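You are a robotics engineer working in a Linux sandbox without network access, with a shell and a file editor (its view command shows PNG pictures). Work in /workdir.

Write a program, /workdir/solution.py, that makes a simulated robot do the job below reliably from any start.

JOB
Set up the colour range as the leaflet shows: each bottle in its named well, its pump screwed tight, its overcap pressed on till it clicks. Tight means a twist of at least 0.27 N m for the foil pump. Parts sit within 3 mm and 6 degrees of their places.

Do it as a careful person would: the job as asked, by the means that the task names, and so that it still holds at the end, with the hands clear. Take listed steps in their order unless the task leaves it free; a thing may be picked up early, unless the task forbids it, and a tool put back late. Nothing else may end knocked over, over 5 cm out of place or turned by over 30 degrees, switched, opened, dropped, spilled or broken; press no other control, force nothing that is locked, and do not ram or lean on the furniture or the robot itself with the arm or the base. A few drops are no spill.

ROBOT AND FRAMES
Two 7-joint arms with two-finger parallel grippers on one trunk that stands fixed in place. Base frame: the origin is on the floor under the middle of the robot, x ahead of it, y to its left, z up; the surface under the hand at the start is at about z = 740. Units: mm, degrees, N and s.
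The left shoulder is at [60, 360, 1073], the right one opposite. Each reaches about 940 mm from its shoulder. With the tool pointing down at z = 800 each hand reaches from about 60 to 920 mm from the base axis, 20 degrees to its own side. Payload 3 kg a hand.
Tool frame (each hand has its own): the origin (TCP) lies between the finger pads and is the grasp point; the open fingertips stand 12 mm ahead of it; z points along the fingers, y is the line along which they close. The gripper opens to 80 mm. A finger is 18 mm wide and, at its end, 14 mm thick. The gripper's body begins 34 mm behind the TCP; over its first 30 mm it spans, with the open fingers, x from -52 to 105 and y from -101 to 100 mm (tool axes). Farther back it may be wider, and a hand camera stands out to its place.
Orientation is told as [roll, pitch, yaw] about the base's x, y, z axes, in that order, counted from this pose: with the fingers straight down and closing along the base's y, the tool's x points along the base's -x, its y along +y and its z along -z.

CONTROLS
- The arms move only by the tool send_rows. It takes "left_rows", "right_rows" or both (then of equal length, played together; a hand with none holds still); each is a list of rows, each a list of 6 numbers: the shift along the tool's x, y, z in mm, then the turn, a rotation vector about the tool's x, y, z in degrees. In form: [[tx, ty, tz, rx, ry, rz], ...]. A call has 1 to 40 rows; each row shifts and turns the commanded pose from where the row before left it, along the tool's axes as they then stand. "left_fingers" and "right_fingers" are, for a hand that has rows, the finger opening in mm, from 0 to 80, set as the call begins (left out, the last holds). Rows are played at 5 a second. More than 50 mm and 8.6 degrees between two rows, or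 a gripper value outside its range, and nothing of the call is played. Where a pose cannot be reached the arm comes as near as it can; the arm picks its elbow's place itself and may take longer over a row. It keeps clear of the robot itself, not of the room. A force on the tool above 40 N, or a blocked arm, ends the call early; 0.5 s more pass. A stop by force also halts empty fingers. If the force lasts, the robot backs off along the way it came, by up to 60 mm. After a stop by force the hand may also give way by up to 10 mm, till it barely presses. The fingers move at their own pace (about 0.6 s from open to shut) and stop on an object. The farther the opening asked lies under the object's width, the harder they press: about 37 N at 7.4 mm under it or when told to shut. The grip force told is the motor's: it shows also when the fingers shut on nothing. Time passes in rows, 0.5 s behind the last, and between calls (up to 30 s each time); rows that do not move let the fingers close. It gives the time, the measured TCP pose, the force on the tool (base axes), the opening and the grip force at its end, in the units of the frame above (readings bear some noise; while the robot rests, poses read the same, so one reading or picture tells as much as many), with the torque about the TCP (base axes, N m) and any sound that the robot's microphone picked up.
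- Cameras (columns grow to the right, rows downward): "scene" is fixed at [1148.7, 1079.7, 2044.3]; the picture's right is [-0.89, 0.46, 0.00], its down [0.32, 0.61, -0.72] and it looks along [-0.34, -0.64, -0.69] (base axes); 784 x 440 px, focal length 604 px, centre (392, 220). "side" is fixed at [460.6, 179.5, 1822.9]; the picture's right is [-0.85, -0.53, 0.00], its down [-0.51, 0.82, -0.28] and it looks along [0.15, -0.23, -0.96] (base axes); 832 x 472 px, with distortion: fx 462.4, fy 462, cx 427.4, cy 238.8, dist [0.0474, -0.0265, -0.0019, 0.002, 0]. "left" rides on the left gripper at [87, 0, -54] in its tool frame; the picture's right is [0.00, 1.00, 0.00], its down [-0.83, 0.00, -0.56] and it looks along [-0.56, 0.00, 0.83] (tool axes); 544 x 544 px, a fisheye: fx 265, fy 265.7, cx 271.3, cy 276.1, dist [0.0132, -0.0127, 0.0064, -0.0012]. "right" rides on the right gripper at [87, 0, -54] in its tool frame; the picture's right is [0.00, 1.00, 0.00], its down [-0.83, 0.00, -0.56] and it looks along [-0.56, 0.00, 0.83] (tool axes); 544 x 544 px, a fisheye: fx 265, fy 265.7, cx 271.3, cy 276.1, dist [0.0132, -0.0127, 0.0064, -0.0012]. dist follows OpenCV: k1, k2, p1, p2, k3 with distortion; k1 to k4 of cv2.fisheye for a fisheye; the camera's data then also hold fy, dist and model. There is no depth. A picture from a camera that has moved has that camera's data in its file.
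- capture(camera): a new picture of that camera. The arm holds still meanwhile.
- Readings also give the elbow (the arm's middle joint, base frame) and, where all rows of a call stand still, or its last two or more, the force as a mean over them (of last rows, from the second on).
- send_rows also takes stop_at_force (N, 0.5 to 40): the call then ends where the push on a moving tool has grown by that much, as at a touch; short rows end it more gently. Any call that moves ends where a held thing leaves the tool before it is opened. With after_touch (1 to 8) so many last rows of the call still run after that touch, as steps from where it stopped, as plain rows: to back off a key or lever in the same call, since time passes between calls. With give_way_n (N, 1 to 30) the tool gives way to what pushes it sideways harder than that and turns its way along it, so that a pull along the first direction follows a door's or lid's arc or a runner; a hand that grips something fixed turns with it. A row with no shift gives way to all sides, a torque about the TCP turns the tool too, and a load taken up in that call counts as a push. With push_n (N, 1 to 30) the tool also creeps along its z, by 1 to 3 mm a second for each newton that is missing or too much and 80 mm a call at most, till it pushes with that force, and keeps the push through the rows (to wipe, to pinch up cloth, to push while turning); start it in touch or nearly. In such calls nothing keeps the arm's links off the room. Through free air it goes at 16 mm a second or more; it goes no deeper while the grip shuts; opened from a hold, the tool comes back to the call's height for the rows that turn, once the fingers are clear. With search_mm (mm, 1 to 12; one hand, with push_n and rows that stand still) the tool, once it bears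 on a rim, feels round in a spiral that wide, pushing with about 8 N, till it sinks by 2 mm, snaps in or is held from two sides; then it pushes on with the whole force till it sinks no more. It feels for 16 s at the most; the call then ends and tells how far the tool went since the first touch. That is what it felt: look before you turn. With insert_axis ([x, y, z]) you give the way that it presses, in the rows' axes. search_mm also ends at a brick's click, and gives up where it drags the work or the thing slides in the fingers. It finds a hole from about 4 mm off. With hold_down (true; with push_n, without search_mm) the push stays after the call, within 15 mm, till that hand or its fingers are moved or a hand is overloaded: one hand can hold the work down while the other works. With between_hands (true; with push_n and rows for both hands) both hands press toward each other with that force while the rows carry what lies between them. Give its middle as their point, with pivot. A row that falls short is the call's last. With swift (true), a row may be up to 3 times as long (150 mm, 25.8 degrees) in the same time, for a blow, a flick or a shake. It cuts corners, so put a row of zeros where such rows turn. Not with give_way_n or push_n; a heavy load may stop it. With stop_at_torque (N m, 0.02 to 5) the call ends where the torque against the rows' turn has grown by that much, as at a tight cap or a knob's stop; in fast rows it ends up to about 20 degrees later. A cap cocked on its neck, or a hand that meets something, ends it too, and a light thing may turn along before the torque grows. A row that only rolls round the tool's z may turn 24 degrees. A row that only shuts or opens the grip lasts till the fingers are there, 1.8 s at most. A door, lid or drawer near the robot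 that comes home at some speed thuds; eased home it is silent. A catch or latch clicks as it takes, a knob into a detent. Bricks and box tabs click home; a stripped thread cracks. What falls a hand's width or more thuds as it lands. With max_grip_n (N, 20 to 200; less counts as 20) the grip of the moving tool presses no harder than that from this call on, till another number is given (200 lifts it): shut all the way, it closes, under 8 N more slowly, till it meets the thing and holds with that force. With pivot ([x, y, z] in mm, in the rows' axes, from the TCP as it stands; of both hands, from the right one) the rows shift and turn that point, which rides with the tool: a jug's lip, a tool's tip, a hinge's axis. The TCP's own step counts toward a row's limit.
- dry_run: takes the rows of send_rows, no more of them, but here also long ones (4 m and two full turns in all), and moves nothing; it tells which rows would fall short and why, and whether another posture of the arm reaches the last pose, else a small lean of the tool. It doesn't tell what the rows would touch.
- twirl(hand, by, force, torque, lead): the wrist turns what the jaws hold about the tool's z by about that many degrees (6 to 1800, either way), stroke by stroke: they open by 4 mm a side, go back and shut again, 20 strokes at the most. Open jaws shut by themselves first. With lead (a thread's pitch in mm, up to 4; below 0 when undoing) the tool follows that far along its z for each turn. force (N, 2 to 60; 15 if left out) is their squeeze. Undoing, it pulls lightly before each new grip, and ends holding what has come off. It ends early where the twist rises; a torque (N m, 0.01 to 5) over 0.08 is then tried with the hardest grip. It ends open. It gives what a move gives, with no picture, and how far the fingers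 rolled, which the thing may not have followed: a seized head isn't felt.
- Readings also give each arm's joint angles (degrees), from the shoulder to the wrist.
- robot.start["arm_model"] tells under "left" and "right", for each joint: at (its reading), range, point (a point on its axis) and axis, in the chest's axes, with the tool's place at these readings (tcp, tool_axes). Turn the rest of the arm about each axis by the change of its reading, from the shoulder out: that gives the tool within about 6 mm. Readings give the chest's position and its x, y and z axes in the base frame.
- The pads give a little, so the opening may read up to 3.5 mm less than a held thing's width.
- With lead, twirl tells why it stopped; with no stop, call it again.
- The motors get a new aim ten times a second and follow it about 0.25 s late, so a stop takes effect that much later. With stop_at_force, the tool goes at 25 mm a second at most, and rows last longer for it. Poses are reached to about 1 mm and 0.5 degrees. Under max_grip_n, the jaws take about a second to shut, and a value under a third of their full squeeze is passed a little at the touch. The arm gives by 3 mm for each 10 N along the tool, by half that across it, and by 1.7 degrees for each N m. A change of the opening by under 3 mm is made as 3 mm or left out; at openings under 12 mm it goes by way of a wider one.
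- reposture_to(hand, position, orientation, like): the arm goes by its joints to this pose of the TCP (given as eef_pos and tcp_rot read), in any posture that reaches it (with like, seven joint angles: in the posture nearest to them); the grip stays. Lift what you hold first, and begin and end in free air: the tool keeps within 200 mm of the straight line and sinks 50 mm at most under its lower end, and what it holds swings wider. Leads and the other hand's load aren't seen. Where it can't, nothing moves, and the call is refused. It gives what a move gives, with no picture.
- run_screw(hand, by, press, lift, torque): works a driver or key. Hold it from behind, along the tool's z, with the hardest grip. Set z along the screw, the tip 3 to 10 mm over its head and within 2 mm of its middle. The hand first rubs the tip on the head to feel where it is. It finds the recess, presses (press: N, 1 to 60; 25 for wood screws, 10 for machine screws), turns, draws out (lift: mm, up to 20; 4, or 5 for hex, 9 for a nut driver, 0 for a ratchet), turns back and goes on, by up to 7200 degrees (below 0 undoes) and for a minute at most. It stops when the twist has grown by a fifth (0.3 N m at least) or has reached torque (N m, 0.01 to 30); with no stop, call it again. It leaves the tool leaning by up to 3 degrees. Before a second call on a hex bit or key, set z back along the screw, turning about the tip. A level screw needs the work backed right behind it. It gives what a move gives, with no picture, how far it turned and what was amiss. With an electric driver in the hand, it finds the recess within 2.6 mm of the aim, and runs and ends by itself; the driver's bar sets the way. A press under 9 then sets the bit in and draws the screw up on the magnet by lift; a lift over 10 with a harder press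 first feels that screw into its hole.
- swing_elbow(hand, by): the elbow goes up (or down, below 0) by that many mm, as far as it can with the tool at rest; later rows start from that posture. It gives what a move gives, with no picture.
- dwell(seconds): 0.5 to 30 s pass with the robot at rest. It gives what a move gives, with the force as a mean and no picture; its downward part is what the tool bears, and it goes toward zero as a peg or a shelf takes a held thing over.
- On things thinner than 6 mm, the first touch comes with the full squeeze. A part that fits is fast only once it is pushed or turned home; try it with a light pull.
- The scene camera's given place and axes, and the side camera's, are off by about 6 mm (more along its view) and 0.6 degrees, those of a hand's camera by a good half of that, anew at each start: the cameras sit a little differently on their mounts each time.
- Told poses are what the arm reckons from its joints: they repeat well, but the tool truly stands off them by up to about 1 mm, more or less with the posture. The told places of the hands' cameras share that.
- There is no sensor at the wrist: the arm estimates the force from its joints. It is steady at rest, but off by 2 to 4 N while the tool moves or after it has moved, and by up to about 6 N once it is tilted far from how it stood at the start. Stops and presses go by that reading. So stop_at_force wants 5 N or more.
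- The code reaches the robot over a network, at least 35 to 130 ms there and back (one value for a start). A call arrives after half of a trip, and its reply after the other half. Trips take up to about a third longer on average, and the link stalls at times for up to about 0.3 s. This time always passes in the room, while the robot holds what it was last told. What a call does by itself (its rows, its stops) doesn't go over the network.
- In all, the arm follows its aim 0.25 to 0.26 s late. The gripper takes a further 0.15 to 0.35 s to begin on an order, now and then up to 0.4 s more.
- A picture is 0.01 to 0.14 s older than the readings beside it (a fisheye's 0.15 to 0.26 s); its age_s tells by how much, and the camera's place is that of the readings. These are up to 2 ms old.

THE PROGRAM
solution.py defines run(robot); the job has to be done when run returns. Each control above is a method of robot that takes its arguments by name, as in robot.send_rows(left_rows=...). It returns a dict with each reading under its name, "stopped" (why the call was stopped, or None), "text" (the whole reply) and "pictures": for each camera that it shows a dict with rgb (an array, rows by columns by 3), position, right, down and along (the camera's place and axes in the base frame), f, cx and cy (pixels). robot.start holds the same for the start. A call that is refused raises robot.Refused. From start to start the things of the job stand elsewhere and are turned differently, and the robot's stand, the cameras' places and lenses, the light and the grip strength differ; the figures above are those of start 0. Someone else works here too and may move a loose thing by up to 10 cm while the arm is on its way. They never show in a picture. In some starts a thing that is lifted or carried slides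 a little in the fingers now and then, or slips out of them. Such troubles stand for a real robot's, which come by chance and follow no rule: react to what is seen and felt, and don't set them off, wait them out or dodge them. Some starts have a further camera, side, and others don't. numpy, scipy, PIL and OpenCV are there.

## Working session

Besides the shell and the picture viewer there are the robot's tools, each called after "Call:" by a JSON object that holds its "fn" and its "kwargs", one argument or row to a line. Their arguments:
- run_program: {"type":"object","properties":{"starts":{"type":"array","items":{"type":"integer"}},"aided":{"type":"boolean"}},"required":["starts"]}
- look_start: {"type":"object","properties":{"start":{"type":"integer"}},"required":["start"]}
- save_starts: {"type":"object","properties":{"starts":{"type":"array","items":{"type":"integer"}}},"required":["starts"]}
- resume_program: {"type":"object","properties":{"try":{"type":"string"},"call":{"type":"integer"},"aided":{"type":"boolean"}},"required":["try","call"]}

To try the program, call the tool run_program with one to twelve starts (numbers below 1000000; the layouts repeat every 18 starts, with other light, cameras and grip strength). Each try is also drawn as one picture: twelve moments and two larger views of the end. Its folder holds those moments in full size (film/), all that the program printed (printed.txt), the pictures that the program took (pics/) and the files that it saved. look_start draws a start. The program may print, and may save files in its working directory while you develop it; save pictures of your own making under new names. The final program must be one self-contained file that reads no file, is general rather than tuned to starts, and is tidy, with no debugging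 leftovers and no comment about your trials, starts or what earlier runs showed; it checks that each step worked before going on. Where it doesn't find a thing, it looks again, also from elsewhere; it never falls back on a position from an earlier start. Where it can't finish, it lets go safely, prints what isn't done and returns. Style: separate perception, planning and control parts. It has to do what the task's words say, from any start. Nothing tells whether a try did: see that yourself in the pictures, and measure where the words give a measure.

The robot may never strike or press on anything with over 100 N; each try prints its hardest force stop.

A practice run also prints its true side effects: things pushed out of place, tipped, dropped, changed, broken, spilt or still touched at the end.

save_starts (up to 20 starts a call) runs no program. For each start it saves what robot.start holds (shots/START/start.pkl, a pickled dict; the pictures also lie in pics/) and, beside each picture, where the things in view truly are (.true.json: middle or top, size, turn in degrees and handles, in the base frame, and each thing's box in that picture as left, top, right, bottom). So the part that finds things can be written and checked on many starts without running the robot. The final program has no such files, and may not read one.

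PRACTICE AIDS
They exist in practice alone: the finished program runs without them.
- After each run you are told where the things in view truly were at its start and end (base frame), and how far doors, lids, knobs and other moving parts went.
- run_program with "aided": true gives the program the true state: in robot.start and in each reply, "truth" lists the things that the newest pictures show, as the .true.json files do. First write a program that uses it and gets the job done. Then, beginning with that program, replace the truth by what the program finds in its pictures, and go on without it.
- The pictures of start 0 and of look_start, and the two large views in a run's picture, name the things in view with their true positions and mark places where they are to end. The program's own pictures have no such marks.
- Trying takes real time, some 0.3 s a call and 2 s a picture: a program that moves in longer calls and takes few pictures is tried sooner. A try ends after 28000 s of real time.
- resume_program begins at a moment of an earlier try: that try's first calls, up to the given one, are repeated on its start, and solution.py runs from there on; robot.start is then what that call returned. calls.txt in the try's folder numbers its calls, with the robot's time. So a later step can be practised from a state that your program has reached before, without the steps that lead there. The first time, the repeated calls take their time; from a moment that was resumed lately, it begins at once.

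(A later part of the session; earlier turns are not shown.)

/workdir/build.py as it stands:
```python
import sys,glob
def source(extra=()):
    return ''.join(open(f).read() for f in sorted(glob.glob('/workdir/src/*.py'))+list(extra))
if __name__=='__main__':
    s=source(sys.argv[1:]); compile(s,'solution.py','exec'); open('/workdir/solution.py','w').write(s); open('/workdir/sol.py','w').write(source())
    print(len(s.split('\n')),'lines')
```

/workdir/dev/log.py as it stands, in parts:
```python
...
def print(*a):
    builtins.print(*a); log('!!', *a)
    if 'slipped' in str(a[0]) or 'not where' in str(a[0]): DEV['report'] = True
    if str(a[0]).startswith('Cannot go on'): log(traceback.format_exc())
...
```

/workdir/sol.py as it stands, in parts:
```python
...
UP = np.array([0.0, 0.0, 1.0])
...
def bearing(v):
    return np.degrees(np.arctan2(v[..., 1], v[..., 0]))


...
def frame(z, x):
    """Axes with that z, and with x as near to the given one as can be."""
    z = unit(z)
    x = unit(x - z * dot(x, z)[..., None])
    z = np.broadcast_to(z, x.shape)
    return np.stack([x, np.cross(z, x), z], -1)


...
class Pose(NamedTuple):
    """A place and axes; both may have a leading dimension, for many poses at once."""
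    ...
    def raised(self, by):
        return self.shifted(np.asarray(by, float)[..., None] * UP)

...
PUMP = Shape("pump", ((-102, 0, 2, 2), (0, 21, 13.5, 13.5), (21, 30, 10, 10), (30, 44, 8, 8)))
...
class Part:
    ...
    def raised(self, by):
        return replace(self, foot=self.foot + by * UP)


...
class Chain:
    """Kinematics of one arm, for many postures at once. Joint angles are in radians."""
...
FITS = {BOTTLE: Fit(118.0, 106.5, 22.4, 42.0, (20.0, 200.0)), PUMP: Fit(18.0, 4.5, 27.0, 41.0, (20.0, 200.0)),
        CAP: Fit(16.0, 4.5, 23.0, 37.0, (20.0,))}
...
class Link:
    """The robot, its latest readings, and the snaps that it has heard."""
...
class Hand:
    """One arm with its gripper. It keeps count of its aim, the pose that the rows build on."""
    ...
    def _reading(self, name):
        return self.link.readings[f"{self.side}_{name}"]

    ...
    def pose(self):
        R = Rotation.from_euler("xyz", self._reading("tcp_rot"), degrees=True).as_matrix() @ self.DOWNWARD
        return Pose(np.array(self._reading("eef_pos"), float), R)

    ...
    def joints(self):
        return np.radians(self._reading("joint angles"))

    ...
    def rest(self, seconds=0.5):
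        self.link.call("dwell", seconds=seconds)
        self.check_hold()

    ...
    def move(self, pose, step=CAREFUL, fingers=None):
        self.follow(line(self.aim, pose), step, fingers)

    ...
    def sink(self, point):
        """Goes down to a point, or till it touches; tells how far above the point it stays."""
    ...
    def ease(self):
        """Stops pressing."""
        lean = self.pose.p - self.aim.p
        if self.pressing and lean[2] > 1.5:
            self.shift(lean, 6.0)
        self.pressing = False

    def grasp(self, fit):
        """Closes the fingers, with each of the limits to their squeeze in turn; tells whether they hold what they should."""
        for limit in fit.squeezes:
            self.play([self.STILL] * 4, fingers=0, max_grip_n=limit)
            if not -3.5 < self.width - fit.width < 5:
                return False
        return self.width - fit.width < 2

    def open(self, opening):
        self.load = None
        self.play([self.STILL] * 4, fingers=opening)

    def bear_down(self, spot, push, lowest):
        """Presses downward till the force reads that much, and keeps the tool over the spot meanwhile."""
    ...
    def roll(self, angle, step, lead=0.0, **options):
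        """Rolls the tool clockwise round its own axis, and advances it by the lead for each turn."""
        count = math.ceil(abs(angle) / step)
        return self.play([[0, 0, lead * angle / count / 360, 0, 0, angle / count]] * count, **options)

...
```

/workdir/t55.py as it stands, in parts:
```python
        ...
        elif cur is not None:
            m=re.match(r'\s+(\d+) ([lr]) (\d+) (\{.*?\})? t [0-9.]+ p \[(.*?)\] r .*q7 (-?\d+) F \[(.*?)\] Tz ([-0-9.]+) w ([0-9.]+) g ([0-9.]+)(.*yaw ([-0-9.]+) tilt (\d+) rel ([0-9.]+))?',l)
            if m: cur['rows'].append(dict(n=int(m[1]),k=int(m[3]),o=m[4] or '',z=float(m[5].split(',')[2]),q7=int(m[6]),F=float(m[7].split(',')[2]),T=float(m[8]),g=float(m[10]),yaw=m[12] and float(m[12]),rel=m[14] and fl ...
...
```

View /workdir/v/a.png

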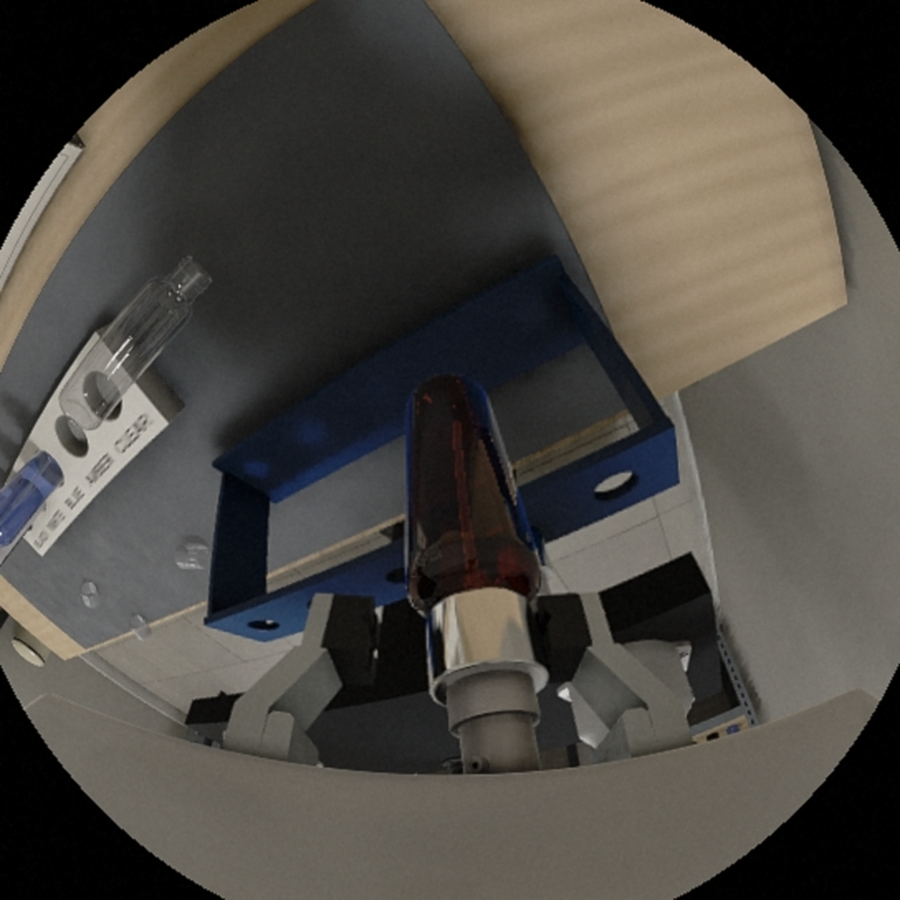

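```bash
cd /workdir; cat > dev/x1.py <<'E'


def run(robot):
    np.set_printoptions(precision=1, suppress=True)
    link = Link(robot); hand = Hand(link, 'right'); home = hand.pose
    def tell(what):
        hand.rest(); r = robot.capture(camera='right')
        b = min((t for t in r['truth'] if t['name'] == 'display bottle'), key=lambda t: np.linalg.norm(np.array(t['centre'][:2]) - home.p[:2]))
        print(what, hand.pose.p, 'w', hand.width, 'F', hand._reading('ft_force'), b['centre'], b['tilt'])
    tell('start')
    exec(STEPS)
STEPS = '''
hand.open(31); tell('open31')
hand.move(hand.aim.raised(6), 3); tell('up6')
hand.move(hand.aim.raised(-6), 3); tell('down6')
hand.roll(-60, 15); tell('rolled')
hand.move(hand.aim.raised(6), 3); tell('up6')
hand.open(41); tell('open41')
hand.open(55); tell('open55')
'''
E
python build.py dev/x1.py
```

```text
2645 lines
```

Call:
{"fn": "resume_program", "kwargs": {
  "try": "040_start156",
  "call": 571,
  "aided": true
}}

```text
start 156: the program ran to its end; ended at 849 s after 23 calls; force stops 0; side effects: range pump is still touched; range pump head is still touched; picture: runs/041_start156/film.png
truly, at the start (base frame, mm): display bottle middle [484.0, 229.0, 812.0], turned 62.0 degrees; display bottle middle [748.0, 363.0, 812.0], turned -67.0 degrees; display bottle middle [512.0, 78.0, 812.0], turned 73.0 degrees; display bottle middle [475.0, 395.0, 812.0], turned 149.0 degrees; display bottle middle [551.0, 409.0, 812.0], turned -137.0 degrees; foil pump middle [537.0, -226.0, 829.0], turned -90.0 degrees; pump overcap middle [451.0, 132.0, 761.0], turned -123.0 degrees; foil pump middle [537.0, -276.0, 829.0], turned -90.0 degrees; pump overcap middle [681.0, 313.0, 761.0], turned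 -109.0 degrees; foil pump middle [537.0, -326.0, 829.0], turned -90.0 degrees; pump overcap middle [686.0, 356.0, 761.0], turned 74.0 degrees; foil pump middle [537.0, -376.0, 829.0], turned -90.0 degrees; pump overcap middle [502.0, -81.0, 761.0], turned 65.0 degrees; foil pump middle [537.0, -426.0, 829.0], turned -90.0 degrees; pump overcap middle [526.0, 155.0, 761.0], turned -56.0 degrees; first foil pump head middle [537.0, -226.0, 901.0], slid to -0.0 (shut 0.0, open 5.0)
truly, at the end (base frame, mm): display bottle middle [656.0, 100.0, 820.0], turned -45.0 degrees; display bottle middle [655.0, 35.0, 820.0], turned 160.0 degrees; display bottle middle [656.0, -29.0, 820.0], turned -50.0 degrees; display bottle middle [655.0, -99.0, 828.0], turned -4.0 degrees; display bottle middle [656.0, -156.0, 820.0], turned -137.0 degrees; foil pump middle [656.0, 100.0, 831.0], turned -18.0 degrees; pump overcap middle [451.0, 132.0, 761.0], turned -142.0 degrees; foil pump middle [655.0, 35.0, 831.0], turned 61.0 degrees; pump overcap middle [681.0, 313.0, 761.0], turned -109.0 degrees; foil pump middle [656.0, -29.0, 831.0], turned -90.0 degrees; pump overcap middle [686.0, 356.0, 761.0], turned 74.0 degrees; foil pump middle [537.0, -376.0, 829.0], turned -90.0 degrees; pump overcap middle [502.0, -81.0, 761.0], turned 65.0 degrees; foil pump middle [655.0, -100.0, 838.0], turned 126.0 degrees; pump overcap middle [526.0, 155.0, 761.0], turned -56.0 degrees; fifth foil pump head middle [654.0, -108.0, 910.0], slid to 0.3 (shut 0.0, open 5.0)
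truly, parts that move: first foil pump head slides from 0 (shut) to 5 (open) mm: -0 at the start, -0 to -0 on the way, -0 at the end; third foil pump head slides from 0 (shut) to 5 (open) mm: -0 at the start, -0 to -0 on the way, -0 at the end; fifth foil pump head slides from 0 (shut) to 5 (open) mm: -0 at the start, -0 to 0.3 on the way, 0.3 at the end; second foil pump head slides from 0 (shut) to 5 (open) mm: -0 at the start, -0 to -0 on the way, -0 at the end
start [654.7 -92.8 877.8] w 26.9 F [-0.2, -2.8, 0.4] [655.0, -93.0, 820.0] 0
open31 [654.7 -92.8 877.7] w 30.9 F [-0.7, -2.4, 0.2] [654.0, -93.0, 821.0] 1
up6 [654.8 -92.8 883.5] w 30.9 F [-0.5, -1.9, -0.8] [654.0, -93.0, 826.0] 1
down6 [654.7 -92.9 877.6] w 30.9 F [-0.8, -1.9, 1.3] [654.0, -93.0, 821.0] 1
rolled [654.9 -92.3 877.5] w 30.9 F [0.1, -1.1, -0.4] [655.0, -93.0, 821.0] 1
up6 [654.8 -92.1 883.3] w 30.9 F [0.4, -1.4, -0.4] [654.0, -93.0, 826.0] 1
open41 [654.8 -92.  883.2] w 40.7 F [0.4, -1.2, -0.5] [654.0, -96.0, 827.0] 3
open55 [655.1 -92.2 883.3] w 53.8 F [-0.1, 1.1, 0.5] [655.0, -99.0, 828.0] 6
```

```bash
cd /workdir; sed -n '/^   553 r/,/^   559 r/p' runs/040_start156/log.txt | sed -E "s/ t [0-9.]+//" | cut -c1-130; cat > dev/x1.py <<'E'


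def run(robot):
    np.set_printoptions(precision=1, suppress=True)
    link = Link(robot); hand = Hand(link, 'right'); home = hand.pose
    chain = Chain({**pickle_model(), **robot.start}, 'right') if False else None
    floor = np.array([655.6, -92.6, 758.]); fit = FITS[PUMP]; rng = np.random.default_rng(1)
    def yaws():
        T = link.readings['truth']
        b, p = (min((t for t in T if t['name'] == n), key=lambda t: np.linalg.norm(np.array(t['centre'][:2]) - floor[:2])) for n in ('display bottle', 'foil pump'))
        return b['yaw'], (b['yaw'] - p['yaw']) % 360, b['centre'][2]
    hand.rest(); robot.capture(camera='right')
    for height in (23, 21.5, 20, 18):
        for trial in range(8):
            q7 = np.degrees(hand.joints[6]); hand.roll(-168 + 22 * trial - q7 + .1, 20)
            hand.move(Pose(floor + (109 + height + 2) * UP, frame(-UP, hand.aim.R[:, 0])))
            hand.sink(floor + (109 + height) * UP); hand.grasp(fit); z0 = hand.pose.p[2]; push = hand.push + 33; out = [f'w{hand.width}']
            for k, (angle, step, opt) in enumerate(((40, 5, dict(stop_at_torque=0.3)), (40, 8, {}), (40, 8, {}))):
                hand.bear_down(floor, push, 800); y0 = yaws()[0]; q0 = bearing(hand.pose.R[:, 0])
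                s = hand.roll(angle, step, **opt) or ''
                out.append(f"dz{hand.pose.p[2] - z0:.1f} {(q0 - bearing(hand.pose.R[:, 0]) + 180) % 360 - 180:.0f}/{(y0 - yaws()[0] + 180) % 360 - 180:.0f}{'T' if 'torque' in s else 'F' if s else ''}")
                if hand.pose.p[2] < 880.5: break
            hand.ease(); hand.move(Pose(floor * [1, 1, 0] + (hand.pose.p[2] + 0.5) * UP, frame(-UP, hand.aim.R[:, 0])), Hand.GENTLE); hand.open(41)
            print(height, *out, yaws()[1:])
E
python build.py dev/x1.py
```

```text
   553 r 4 {'fingers': 41.0} p [655.4, -93.1, 884.0] r [ -0.   0. -60.] q7 82 F [0.8, -1.6, -0.6] Tz 0.06 w 40.5 g 0.0 pump [655.0
   554 r 14  p [654.7, -92.9, 884.5] r [   0.   -0. -146.] q7 -168 F [0.8, -2.0, -0.3] Tz 0.03 w 40.5 g 0.0 pump [655.0, -93.0, 83
   555 r 1  p [655.2, -93.2, 887.1] r [   0.   -0. -147.] q7 -168 F [0.8, -2.6, -0.7] Tz 0.04 w 40.5 g 0.2 pump [655.0, -93.0, 831
   556 r 2 {'force': 7.0} p [655.3, -92.8, 885.1] r [   0.   -0. -147.] q7 -168 F [0.9, -2.8, 0.0] Tz 0.08 w 40.5 g 0.1 pump [655.
   557 r 4 {'n': 20.0, 'fingers': 0.0} p [655.4, -92.9, 885.2] r [   0.   -0. -147.] q7 -168 F [1.0, -2.8, -0.1] Tz 0.07 w 26.7 g 
   558 r 4 {'n': 200.0, 'fingers': 0.0} p [655.4, -92.9, 885.2] r [   0.   -0. -147.] q7 -168 F [0.9, -2.8, 0.0] Tz 0.07 w 26.5 g 
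   559 r 4  p [656.7, -92.1, 884.7] r [   0.    0. -147.] q7 -167 F [-0.5, -3.3, 17.7] Tz 0.03 w 26.5 g 26.6 pump [656.0, -93.0, 8
2649 lines
```

Call:
{"fn": "resume_program", "kwargs": {
  "try": "040_start156",
  "call": 555,
  "aided": true
}}

```text
start 156: the program ran to its end; ended at 1589 s after 599 calls; force stops 0; side effects: none; picture: runs/042_start156/film.png
truly, at the start (base frame, mm): display bottle middle [484.0, 229.0, 812.0], turned 62.0 degrees; display bottle middle [748.0, 363.0, 812.0], turned -67.0 degrees; display bottle middle [512.0, 78.0, 812.0], turned 73.0 degrees; display bottle middle [475.0, 395.0, 812.0], turned 149.0 degrees; display bottle middle [551.0, 409.0, 812.0], turned -137.0 degrees; foil pump middle [537.0, -226.0, 829.0], turned -90.0 degrees; pump overcap middle [451.0, 132.0, 761.0], turned -123.0 degrees; foil pump middle [537.0, -276.0, 829.0], turned -90.0 degrees; pump overcap middle [681.0, 313.0, 761.0], turned -109.0 degrees; foil pump middle [537.0, -326.0, 829.0], turned -90.0 degrees; pump overcap middle [686.0, 356.0, 761.0], turned 74.0 degrees; foil pump middle [537.0, -376.0, 829.0], turned -90.0 degrees; pump overcap middle [502.0, -81.0, 761.0], turned 65.0 degrees; foil pump middle [537.0, -426.0, 829.0], turned -90.0 degrees; pump overcap middle [526.0, 155.0, 761.0], turned -56.0 degrees; first foil pump head middle [537.0, -226.0, 901.0], slid to -0.0 (shut 0.0, open 5.0)
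truly, at the end (base frame, mm): display bottle middle [659.0, 101.0, 820.0], turned -45.0 degrees; display bottle middle [657.0, 37.0, 820.0], turned 160.0 degrees; display bottle middle [658.0, -27.0, 820.0], turned -50.0 degrees; display bottle middle [657.0, -92.0, 820.0], turned -174.0 degrees; display bottle middle [658.0, -155.0, 820.0], turned -137.0 degrees; foil pump middle [659.0, 101.0, 831.0], turned -18.0 degrees; pump overcap middle [451.0, 132.0, 761.0], turned -180.0 degrees; foil pump middle [657.0, 37.0, 831.0], turned 61.0 degrees; pump overcap middle [681.0, 313.0, 761.0], turned -109.0 degrees; foil pump middle [658.0, -27.0, 831.0], turned -90.0 degrees; pump overcap middle [686.0, 356.0, 761.0], turned 74.0 degrees; foil pump middle [537.0, -376.0, 829.0], turned -90.0 degrees; pump overcap middle [502.0, -81.0, 761.0], turned 65.0 degrees; foil pump middle [657.0, -92.0, 831.0], turned -50.0 degrees; pump overcap middle [526.0, 155.0, 762.0], turned 47.0 degrees; fifth foil pump head middle [657.0, -92.0, 903.0], slid to -0.0 (shut 0.0, open 5.0)
truly, parts that move: first foil pump head slides from 0 (shut) to 5 (open) mm: -0 at the start, -0 to -0 on the way, -0 at the end; third foil pump head slides from 0 (shut) to 5 (open) mm: -0 at the start, -0 to -0 on the way, -0 at the end; fifth foil pump head slides from 0 (shut) to 5 (open) mm: -0 at the start, -0 to -0 on the way, -0 at the end; second foil pump head slides from 0 (shut) to 5 (open) mm: -0 at the start, -0 to -0 on the way, -0 at the end
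23 w26.2 dz-1.2 30/27T dz-1.7 40/38 dz-1.6 40/34 (236.0, 820.0)
23 w26.5 dz-0.7 2/2T dz-1.3 40/39 dz-1.3 40/39 (236.0, 820.0)
23 w26.2 dz-0.7 3/2T dz-1.4 40/39 dz-2.0 40/34 (237.0, 820.0)
23 w25.8 dz-0.2 2/2T dz-1.2 40/38 dz-1.6 40/40 (236.0, 820.0)
23 w26.0 dz-0.2 3/3T dz-1.1 40/40 dz-1.3 40/40 (237.0, 820.0)
23 w26.0 dz-0.8 3/3T dz-1.5 39/40 dz-1.7 40/40 (237.0, 820.0)
23 w26.0 dz-0.2 4/3T dz-0.9 40/40 dz-1.0 40/40 (236.0, 820.0)
23 w26.0 dz-0.2 9/9T dz-1.2 40/39 dz-1.2 40/40 (236.0, 820.0)
21.5 w26.2 dz-1.1 6/6T dz-2.2 40/38 dz-2.4 40/40 (236.0, 821.0)
21.5 w26.5 dz-3.0 40/32 dz-3.2 40/39 dz-3.3 40/39 (237.0, 820.0)
21.5 w26.0 dz-1.6 6/3T dz-2.6 39/39 dz-2.6 40/40 (237.0, 821.0)
21.5 w26.7 dz-1.7 3/0T dz-2.8 40/37 dz-5.6 40/31 (236.0, 820.0)
21.5 w26.0 dz-0.6 3/3T dz-1.5 40/38 dz-1.8 40/39 (237.0, 821.0)
21.5 w26.0 dz-0.1 3/3T dz-0.8 40/40 dz-1.6 40/39 (236.0, 820.0)
21.5 w26.0 dz-0.5 7/7T dz-1.7 40/39 dz-2.1 40/39 (236.0, 821.0)
21.5 w26.0 dz-0.4 17/16T dz-1.1 40/39 dz-1.2 40/40 (236.0, 820.0)
20 w26.2 dz-0.2 3/2T dz-2.2 40/33 dz-2.2 40/39 (236.0, 820.0)
20 w26.7 dz0.1 2/2T dz-1.2 39/37 dz-0.9 40/39 (236.0, 821.0)
20 w26.0 dz-0.7 4/3T dz-2.6 39/37 dz-2.8 40/40 (237.0, 820.0)
20 w26.0 dz-0.3 3/3T dz-1.1 40/40 dz-1.4 40/40 (236.0, 820.0)
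20 w26.0 dz-0.3 28/28T dz-1.2 40/39 dz-2.0 40/38 (236.0, 820.0)
20 w26.7 dz-2.0 7/3T dz-5.2 40/34 dz-5.2 40/40 (236.0, 820.0)
20 w26.5 dz-0.1 3/2T dz-3.8 40/29 dz-4.7 40/38 (236.0, 820.0)
20 w26.0 dz-0.1 8/8T dz-0.9 40/39 dz-1.0 40/40 (237.0, 820.0)
18 w26.0 dz-0.2 2/2T dz-1.0 40/39 dz-1.1 40/40 (236.0, 820.0)
18 w26.7 dz-2.3 30/24T dz-3.0 40/36 dz-2.8 40/40 (236.0, 820.0)
18 w26.2 dz-0.7 3/3T dz-1.8 40/39 dz-2.4 40/39 (237.0, 820.0)
18 w26.2 dz-1.4 15/15T dz-2.1 40/40 dz-2.4 40/40 (236.0, 821.0)
18 w26.5 dz-3.2 11/4T dz-3.9 40/40 dz-3.9 40/40 (236.0, 820.0)
18 w26.5 dz-2.9 19/14T dz-3.5 40/40 dz-3.2 40/39 (236.0, 820.0)
18 w26.7 dz-1.6 9/9T dz-2.0 40/40 dz-2.0 40/40 (237.0, 820.0)
18 w26.5 dz-0.9 4/3T dz-3.9 40/34 dz-3.6 40/40 (236.0, 820.0)
```

```bash
cd /workdir; sed -i 's/for height in (23, 21.5, 20, 18):/for height in (24.5, 23, 24.5, 23, 24.5, 23):/; s/print(height, \*out, yaws()\[1:\])/print(height, *out)/' dev/x1.py; python build.py dev/x1.py
```

```text
2649 lines
```

Call:
{"fn": "resume_program", "kwargs": {
  "try": "040_start156",
  "call": 555,
  "aided": true
}}

```text
start 156: the program ran to its end; ended at 1975 s after 887 calls; force stops 0; side effects: none; picture: runs/043_start156/film.png
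truly, at the start (base frame, mm): display bottle middle [484.0, 229.0, 812.0], turned 62.0 degrees; display bottle middle [748.0, 363.0, 812.0], turned -67.0 degrees; display bottle middle [512.0, 78.0, 812.0], turned 73.0 degrees; display bottle middle [475.0, 395.0, 812.0], turned 149.0 degrees; display bottle middle [551.0, 409.0, 812.0], turned -137.0 degrees; foil pump middle [537.0, -226.0, 829.0], turned -90.0 degrees; pump overcap middle [451.0, 132.0, 761.0], turned -123.0 degrees; foil pump middle [537.0, -276.0, 829.0], turned -90.0 degrees; pump overcap middle [681.0, 313.0, 761.0], turned -109.0 degrees; foil pump middle [537.0, -326.0, 829.0], turned -90.0 degrees; pump overcap middle [686.0, 356.0, 761.0], turned 74.0 degrees; foil pump middle [537.0, -376.0, 829.0], turned -90.0 degrees; pump overcap middle [502.0, -81.0, 761.0], turned 65.0 degrees; foil pump middle [537.0, -426.0, 829.0], turned -90.0 degrees; pump overcap middle [526.0, 155.0, 761.0], turned -56.0 degrees; first foil pump head middle [537.0, -226.0, 901.0], slid to -0.0 (shut 0.0, open 5.0)
truly, at the end (base frame, mm): display bottle middle [660.0, 102.0, 820.0], turned -45.0 degrees; display bottle middle [658.0, 37.0, 820.0], turned 160.0 degrees; display bottle middle [659.0, -27.0, 820.0], turned -51.0 degrees; display bottle middle [659.0, -91.0, 820.0], turned 75.0 degrees; display bottle middle [658.0, -155.0, 820.0], turned -137.0 degrees; foil pump middle [660.0, 102.0, 831.0], turned -18.0 degrees; pump overcap middle [451.0, 132.0, 761.0], turned -180.0 degrees; foil pump middle [658.0, 37.0, 831.0], turned 60.0 degrees; pump overcap middle [681.0, 313.0, 761.0], turned -109.0 degrees; foil pump middle [659.0, -27.0, 831.0], turned -90.0 degrees; pump overcap middle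 [686.0, 356.0, 761.0], turned 74.0 degrees; foil pump middle [537.0, -376.0, 829.0], turned -90.0 degrees; pump overcap middle [502.0, -81.0, 761.0], turned 65.0 degrees; foil pump middle [659.0, -91.0, 831.0], turned -161.0 degrees; pump overcap middle [526.0, 155.0, 761.0], turned -56.0 degrees; fifth foil pump head middle [659.0, -91.0, 903.0], slid to -0.0 (shut 0.0, open 5.0)
truly, parts that move: first foil pump head slides from 0 (shut) to 5 (open) mm: -0 at the start, -0 to -0 on the way, -0 at the end; fifth foil pump head slides from 0 (shut) to 5 (open) mm: -0 at the start, -0 to -0 on the way, -0 at the end
24.5 w26.0 dz-2.4 3/1T dz-3.2 40/34 dz-3.9 40/35
24.5 w26.5 dz-2.8 7/4T dz-3.5 40/39 dz-3.4 40/40
24.5 w26.5 dz-3.2 7/3T dz-3.6 40/39 dz-4.2 40/29
24.5 w26.0 dz-2.5 8/4T dz-3.5 40/39 dz-3.9 40/40
24.5 w25.8 dz-1.8 6/2T dz-2.6 40/39 dz-2.7 40/40
24.5 w25.8 dz-1.0 38/37T dz-1.7 40/39 dz-2.3 40/39
24.5 w25.8 dz-0.3 4/3T dz-1.2 40/38 dz-1.5 40/39
24.5 w25.8 dz-0.9 3/2T dz-1.5 40/39 dz-1.9 40/40
23 w26.2 dz-0.8 4/4T dz-1.5 40/39 dz-1.5 40/40
23 w26.0 dz-0.8 2/1T dz-1.4 40/39 dz-1.9 40/38
23 w25.8 dz-0.5 3/3T dz-1.1 40/39 dz-1.3 40/39
23 w25.8 dz-0.4 8/8T dz-1.0 40/39 dz-1.1 40/39
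23 w25.8 dz-0.7 15/15T dz-1.5 40/39 dz-1.7 40/39
23 w26.5 dz-0.6 18/16T dz-1.1 40/40 dz-1.3 40/39
23 w26.2 dz-0.9 4/3T dz-1.7 40/39 dz-1.7 40/40
23 w26.2 dz0.0 9/9T dz-1.0 40/39 dz-0.7 40/40
24.5 w26.2 dz-1.6 3/3T dz-2.3 39/40 dz-2.3 40/40
24.5 w26.2 dz-2.0 4/2T dz-2.6 40/39 dz-2.5 40/39
24.5 w26.0 dz-3.9 10/4T dz-4.6 40/39 dz-4.8 40/39
24.5 w26.0 dz-2.5 7/4T dz-3.5 40/39 dz-3.9 40/39
24.5 w25.8 dz-2.6 4/2T dz-3.4 40/40 dz-3.0 40/40
24.5 w25.8 dz-0.9 4/5T dz-1.7 40/39 dz-2.2 40/39
24.5 w25.8 dz-0.6 26/25T dz-2.1 40/39 dz-2.3 40/39
24.5 w26.5 dz-2.4 40/36 dz-2.4 40/39 dz-2.2 40/40
23 w26.5 dz-1.2 20/18T dz-1.6 40/40 dz-1.7 40/39
23 w26.5 dz-1.1 2/2T dz-1.6 40/39 dz-1.6 40/40
23 w26.2 dz-0.6 3/2T dz-1.3 40/39 dz-1.5 39/39
23 w26.2 dz-0.7 6/5T dz-1.1 40/39 dz-1.2 40/40
23 w26.2 dz-0.9 2/2T dz-1.6 40/40 dz-1.6 40/40
23 w26.0 dz-0.4 3/2T dz-1.1 39/39 dz-1.3 40/40
23 w25.8 dz-0.7 3/2T dz-1.4 40/40 dz-1.3 40/39
23 w25.8 dz-0.4 2/2T dz-0.8 40/39 dz-0.9 40/40
24.5 w26.0 dz-1.5 4/5T dz-2.5 40/39 dz-2.3 40/39
24.5 w26.5 dz-2.1 35/27T dz-4.3 40/37 dz-4.3 40/39
24.5 w25.8 dz-0.8 9/8T dz-1.9 40/39 dz-1.9 40/39
24.5 w26.0 dz-2.1 22/20T dz-2.8 40/39 dz-3.0 40/40
24.5 w26.5 dz-2.1 31/29T dz-2.7 40/39 dz-2.6 40/40
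24.5 w26.5 dz-2.5 22/18T dz-3.2 40/39 dz-3.2 40/39
24.5 w26.0 dz-2.2 39/39 dz-2.5 40/39 dz-2.5 40/39
24.5 w25.8 dz-0.7 3/1T dz-1.7 40/39 dz-1.7 40/39
23 w26.0 dz-1.4 5/6T dz-1.6 40/39 dz-1.6 40/40
23 w26.5 dz-0.7 3/3T dz-1.4 40/39 dz-1.3 40/39
23 w26.5 dz-1.2 40/39 dz-1.1 40/40 dz-1.1 40/40
23 w26.5 dz-1.2 7/7T dz-1.6 40/39 dz-1.7 40/40
23 w26.5 dz-0.9 16/16T dz-1.6 40/40 dz-1.4 40/40
23 w25.8 dz-0.7 15/15T dz-1.1 40/39 dz-1.3 40/40
23 w26.5 dz-0.8 5/5T dz-1.7 40/40 dz-1.7 40/39
23 w26.2 dz-0.6 3/3T dz-1.5 40/39 dz-1.4 40/39
```

```bash
cd /workdir && ls && wc -l src/*.py && cat src/e3_skills.py
```

```text
base.py
build.py
cam.py
caprows.pkl
crops.py
data.py
dead_10_bottle.pkl
dead_10_overcap.pkl
dead_10_pump.pkl
dev
e1.py
ed.py
ex1.py
ex10.py
ex11.py
ex12.py
ex2.py
ex3.py
ex4.py
ex5.py
ex6.py
ex7.py
ex8.py
ex9.py
fit0.py
found.txt
j1.txt
j2.txt
jobsim.py
kin.py
lay.py
leaf.py
leaflets.pkl
meas.py
mont.py
o1.txt
o2.txt
old
pics
prof.py
runs
scr.py
scr2.py
scr3.py
shots
sol.py
solution.py
src
src_v1
src_v2
src_v3
src_v4
src_v5
src_v6
src_v7
src_v8
start0
sv
t1.py
t10.py
t11.py
t12.py
t13.py
t14.py
t15.py
t16.py
t17.py
t18.py
t19.py
t2.py
t20.py
t21.py
t22.py
t23.py
t24.py
t25.py
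t26.py
t27.py
t28.py
t29.py
t3.py
t30.py
t31.py
t32.py
t33.py
t34.py
t35.py
t36.py
t37.py
t38.py
t39.py
t4.py
t40.py
t41.py
t42.py
t43.py
t44.py
t45.py
t46.py
t47.py
t48.py
t49.py
t5.py
t50.py
t51.py
t52.py
t53.py
t54.py
t55.py
t6.py
t7.py
t8.py
t9.py
t_kin.py
truth.py
v
vg.py
   414 src/a_model.py
   212 src/b1_view.py
   182 src/b2_parts.py
   208 src/b2b_contour.py
    24 src/b3_leaflet.py
    66 src/b4_looks.py
   292 src/c1_plan.py
   231 src/c2_grips.py
   230 src/d_control.py
    69 src/e1_crew.py
   242 src/e2_eyes.py
   222 src/e3_skills.py
   232 src/e4_job.py
  2624 total


class Skills:
    """What one hand does with one part, each step checked by sight or by feel."""
    STANDOFF, ROLLING_STROKE = 30.0, 25.0
    # How far above its seat each part first meets what it goes into or onto.
    ENTRY = {CLOSED: -WELL_FLOOR, BOTTLE: -WELL_FLOOR, PUMP: BOTTLE.top - PUMP_SEATED - PUMP.bottom,
             CAP: PUMP.top - CAP_RESTING}
    # Where else to try, in mm from the aim, when a part catches there.
    OFFSETS = np.vstack([np.zeros(3), 2.8 * heading(np.arange(0.0, 360, 60)), 4.85 * heading(np.arange(30.0, 390, 60))])
    RUBS = (2.2, 3.2, 2.6, 3.6, 2.2, 3.2, 4.0)    # how widely to rub a part on a rim, time after time
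    SEATED = 5.5                                  # what stays lower than this over its seat is past the rim
    SCREW_PUSH, CAP_PUSH, TIGHT_TWIST = 33.0, 32.0, 0.3

    def __init__(self, arms, eyes):
        self.arms, self.eyes = arms, eyes

    @property
    def world(self):
        return self.arms.world

    @property
    def handling(self):
        return Handling(self.arms.planner, self.world)

    def pick(self, transfer):
        """Takes the part in the planned grip, after a look from above and another from close by."""
        part, grip, fit = transfer.part, transfer.grip, transfer.grip.fit
        hand = self.arms.go_above(transfer.pick, fit.opening)
        self.eyes.confirm(part, [self.eyes.view(hand)])
        hand.move(aligned(transfer.pick.pose, grip.held, part).raised(self.STANDOFF))
        self.eyes.confirm(part, [self.eyes.view(hand)], 3.0)
        pose = aligned(transfer.pick.pose, grip.held, part)
        hand.move(pose.raised(self.STANDOFF - 4))
        if hand.sink(pose.p) > 2 or not hand.grasp(fit):
            raise self.world.forget(part)
        held = part.seen_from(hand.pose)
        if abs(grip.held.axis[1]) < 0.25:
            held.foot, held.axis = held.foot * [1, 0, 1], unit(held.axis * [1, 0, 1])
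        self.world.loose.remove(part)
        self.world.carried.append(held)
        hand.load = held
        hand.move(hand.aim.shifted(self.handling.way_out(part)))
        return hand

    def bring_over(self, hand, goal, height, well=None):
        """Carries the load to that height over its goal, with a look at how it sits in the fingers. Tells the views."""
        relief = self.arms.relief(without=well.parts[1:] if well else [])
        stop = self.handling.put(hand.side, hand.load, goal, relief, hand.joints)
        if stop is None:
            raise Trouble(f"the {hand.side} hand cannot put the {hand.load} down as it holds it")
        self.arms.go_above(stop)
        views = [self.eyes.view(hand)]
        self.eyes.check_grip(hand, views)
        hand.move(aligned(stop.pose, hand.load, goal).raised(height))
        return views + [self.eyes.view(hand)]

    def put_down(self, hand, goal):
        """Sets the load down at a free spot."""
        self.world.avoided.append(goal)
        self.bring_over(hand, goal, 15 - goal.shape.bottom * (not goal.lying))
        if hand.sink(aligned(hand.aim, hand.load, goal).p - 4 * UP) > 16:
            raise Trouble(f"something is in the way of the {hand.load}")
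        self.world.avoided.remove(goal)
        part = self.release(hand)
        part.move_to(goal)
        self.world.loose.append(part)
        self.leave(hand)

    def release(self, hand):
        """Opens the fingers; tells where the part then is."""
        part = hand.load.carried_by(hand.pose)
        hand.open(max(FITS[part.shape].opening, hand.width + 12))
        self.world.carried.clear()
        return part

    def leave(self, hand):
        hand.move(hand.aim.raised(45))

    def roll_along(self, part, stop, stroke):
        """Rolls a lying part under the fingertips, which takes it half as far as they go. It has to be found anew."""
        hand = self.arms.go_above(stop, 0.0)
        hand.move(stop.pose.raised(8))
        hand.sink(stop.pose.p - 4 * UP)
        hand.wipe(stroke)
        self.world.forget(part)
        self.leave(hand)

    def lower(self, hand, seat, offset=0.0):
        """Lowers the load toward its seat till it touches; tells how far above the seat it stays."""
        return hand.sink(aligned(hand.aim, hand.load, seat).p + offset - 3 * UP) - 3

    def insert(self, hand, well):
        """Brings the load down into its seat at the well, and lets it stand there."""
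        shape = hand.load.shape
        short, entered = self.ENTRY[shape] + 9, self.ENTRY[shape] - 6
        views = self.bring_over(hand, well.seat(shape), short + 3, well)
        seen = not well.parts or self.eyes.measure(well, views)
        for offset in self.OFFSETS:
            hand.move(aligned(hand.aim, hand.load, well.seat(shape)).shifted(offset).raised(short))
            short = self.lower(hand, well.seat(shape), offset)
            if short < -2.5 and not seen and not well.tight:
                raise well.lose()
            for radius in self.RUBS:
                if shape not in BOTTLES and self.SEATED < short < entered:
                    short = self.work_in(hand, well, short, radius)
            if short < entered:
                return self.let_stand(hand, well, shape in BOTTLES or short <= self.SEATED)
            short += 3
            hand.shift(3 * UP)
        if shape is CAP:
            hand.load.move_to(hand.load.turned_round())
            raise Trouble(f"the overcap does not go over the pump at the {well.name} well, so it must be upside down")
        raise Trouble(f"the {hand.load} does not find its way in at the {well.name} well")

    def work_in(self, hand, well, short, radius):
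        """Works a pump or an overcap over the close-fitting rim that it rests on; tells how far above its seat it stays."""
        shape, pivot = hand.load.shape, hand.load.carried_by(hand.aim).foot
        swing = self.arms.planner.swing(hand.side, hand.aim, hand.joints, pivot, self.arms.relief(well.parts), hand.width)
        if hand.rub(pivot, swing, radius) < 1.5:
            hand.shift(3 * UP)
            views = [self.eyes.view(hand)]
            self.eyes.check_grip(hand, views)
            self.eyes.measure(well, views)
            hand.move(aligned(hand.aim, hand.load, well.seat(shape)).raised(short + 2))
        return self.lower(hand, well.seat(shape))

    def let_stand(self, hand, well, seated):
        """Lets go of a part at a well, and looks whether it stays in its seat."""
        seat, part = well.seat(hand.load.shape), self.release(hand)
        part.move_to(seat)
        well.take(part)
        self.leave(hand)
        if not seated:
            raise well.lose()
        if part.shape is not CLOSED:
            self.eyes.check_well(well, hand)

    def upright_stop(self, well, height, opening):
        """Where the hand that can best do so stands upright at that height over a well."""
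        relief, place = self.arms.relief(well.parts[1:]), well.parts[-1].foot * [1, 1, 0] + height * UP
        stops = [self.arms.planner.upright(hand.side, place, relief, opening, hand.joints) for hand in self.arms.hands.values()]
        stop = min(filter(None, stops), key=lambda stop: stop.cost + 2.5 * (stop.side != self.arms.active), default=None)
        if stop is None:
            raise Trouble(f"no hand can stand upright over the {well.name} well")
        return stop

    def screw(self, well):
        """Screws the pump down stroke by stroke. The push keeps the bottle from turning till the pump is tight."""
        pump, fit, planner = well.parts[1], FITS[PUMP], self.arms.planner
        stop = planner.wound_back(self.upright_stop(well, pump.foot[2] + fit.height, fit.opening))
        hand, chain = self.arms.go_above(stop, fit.opening), planner.chains[stop.side]
        seen = self.eyes.measure(well, [self.eyes.view(hand)])
        hand.move(Pose(pump.point(fit.height + 20), stop.pose.R))
        for _ in range(6):
            if abs(hand.sink(pump.point(fit.height))) > 2:
                raise Trouble(f"the fingers met something at the {well.name} well")
            if not hand.grasp(fit):
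                raise Trouble(f"the fingers did not close well on the pump at the {well.name} well") if seen else well.lose()
            self.twist(hand, well, chain.room(hand.joints)[1] - 5)
            hand.open(fit.opening)
            if well.tight:
                return self.leave(hand)
            hand.roll(10 - chain.room(hand.joints)[0], 20)
            hand.move(Pose(pump.point(fit.height + 2), frame(-UP, hand.aim.R[:, 0])))
        raise Trouble(f"the pump at the {well.name} well does not come tight")

    def twist(self, hand, well, stroke):
        """One stroke with the gripped pump. Once its thread is used up, it is tight if the twist rises far enough."""
        push, lowest, used_up = hand.push + self.SCREW_PUSH, hand.pose.p[2] - 8, well.turned > THREAD_TURN
        if used_up:
            hand.bear_down(well.floor, push, lowest)
            well.tight = "torque" in (hand.roll(40, 5, stop_at_torque=self.TIGHT_TWIST) or "")
            stroke = 80 if well.tight else stroke - 40
        for _ in range(2):
            hand.bear_down(well.floor, push, lowest)
            if not hand.roll(stroke / 2, 8 if well.tight else 15, THREAD_LEAD * (not used_up)):
                well.turned += stroke / 2
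        hand.ease()
        hand.move(Pose(well.floor * [1, 1, 0] + (hand.pose.p[2] + 0.5) * UP, frame(-UP, hand.aim.R[:, 0])), Hand.GENTLE)
        bottle, pump = well.parts
        bottle.foot = well.floor.copy()
        pump.foot = bottle.point(max(PUMP_SEATED - THREAD_LEAD * well.turned / 360, PUMP_TIGHT))

    def press(self, well):
        """Presses the overcap with the shut fingers till it clicks."""
        cap = well.parts[-1]
        stop = self.upright_stop(well, cap.foot[2] + CAP.top + FINGER_AHEAD, 0.0)
        hand = self.arms.go_above(stop, 0.0)
        hand.move(stop.pose.raised(10))
        idle, snaps = hand.push, self.arms.link.snaps
        short = hand.sink(stop.pose.p - 3 * UP)
        if short < 1.2:
            raise well.lose()
        if short > 7:
            cap = well.parts.pop().raised(short - 3)
            self.world.loose.append(cap.turned_round() if short > self.ENTRY[CAP] - 3 else cap)
            raise Trouble(f"the overcap at the {well.name} well stands too high")
        for share in (0.5, 0.75, 1.0):
            if self.arms.link.snaps == snaps:
                hand.bear_down(cap.foot, idle + share * self.CAP_PUSH, stop.pose.p[2] - 6)
        hand.ease()
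        well.clicked = self.arms.link.snaps > snaps
        self.leave(hand)
        if not well.clicked:
            raise Trouble(f"the overcap at the {well.name} well did not click")
        cap.foot[2] = well.parts[1].foot[2] + CAP_CLICKED

    def set_upright(self, well, handle):
        """Takes a bottle that leans in its well by its neck or its pump, and stands it upright."""
        upright, grip = well.finished()[well.parts.index(well.handle)], grips_for(handle.shape)[0]
        relief = self.arms.relief(without=well.parts)
        stop = cheapest(self.handling.put(hand.side, grip.held, handle, relief, hand.joints) for hand in self.arms.hands.values())
        if stop is None:
            raise Trouble(f"no hand can take the bottle that leans in the {well.name} well")
        above = stop._replace(pose=stop.pose.shifted(50 * handle.axis))
        hand = self.arms.go_above(above, grip.fit.opening)
        hand.move(above.pose)
        if hand.sink(stop.pose.p) < 2 and hand.grasp(grip.fit._replace(squeezes=grip.fit.squeezes[:1])):
            hand.move(aligned(stop.pose, grip.held, upright).raised(5), Hand.GENTLE)
        hand.open(grip.fit.opening)
        hand.move(hand.aim.shifted(-50 * hand.aim.R[:, 2]))
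```

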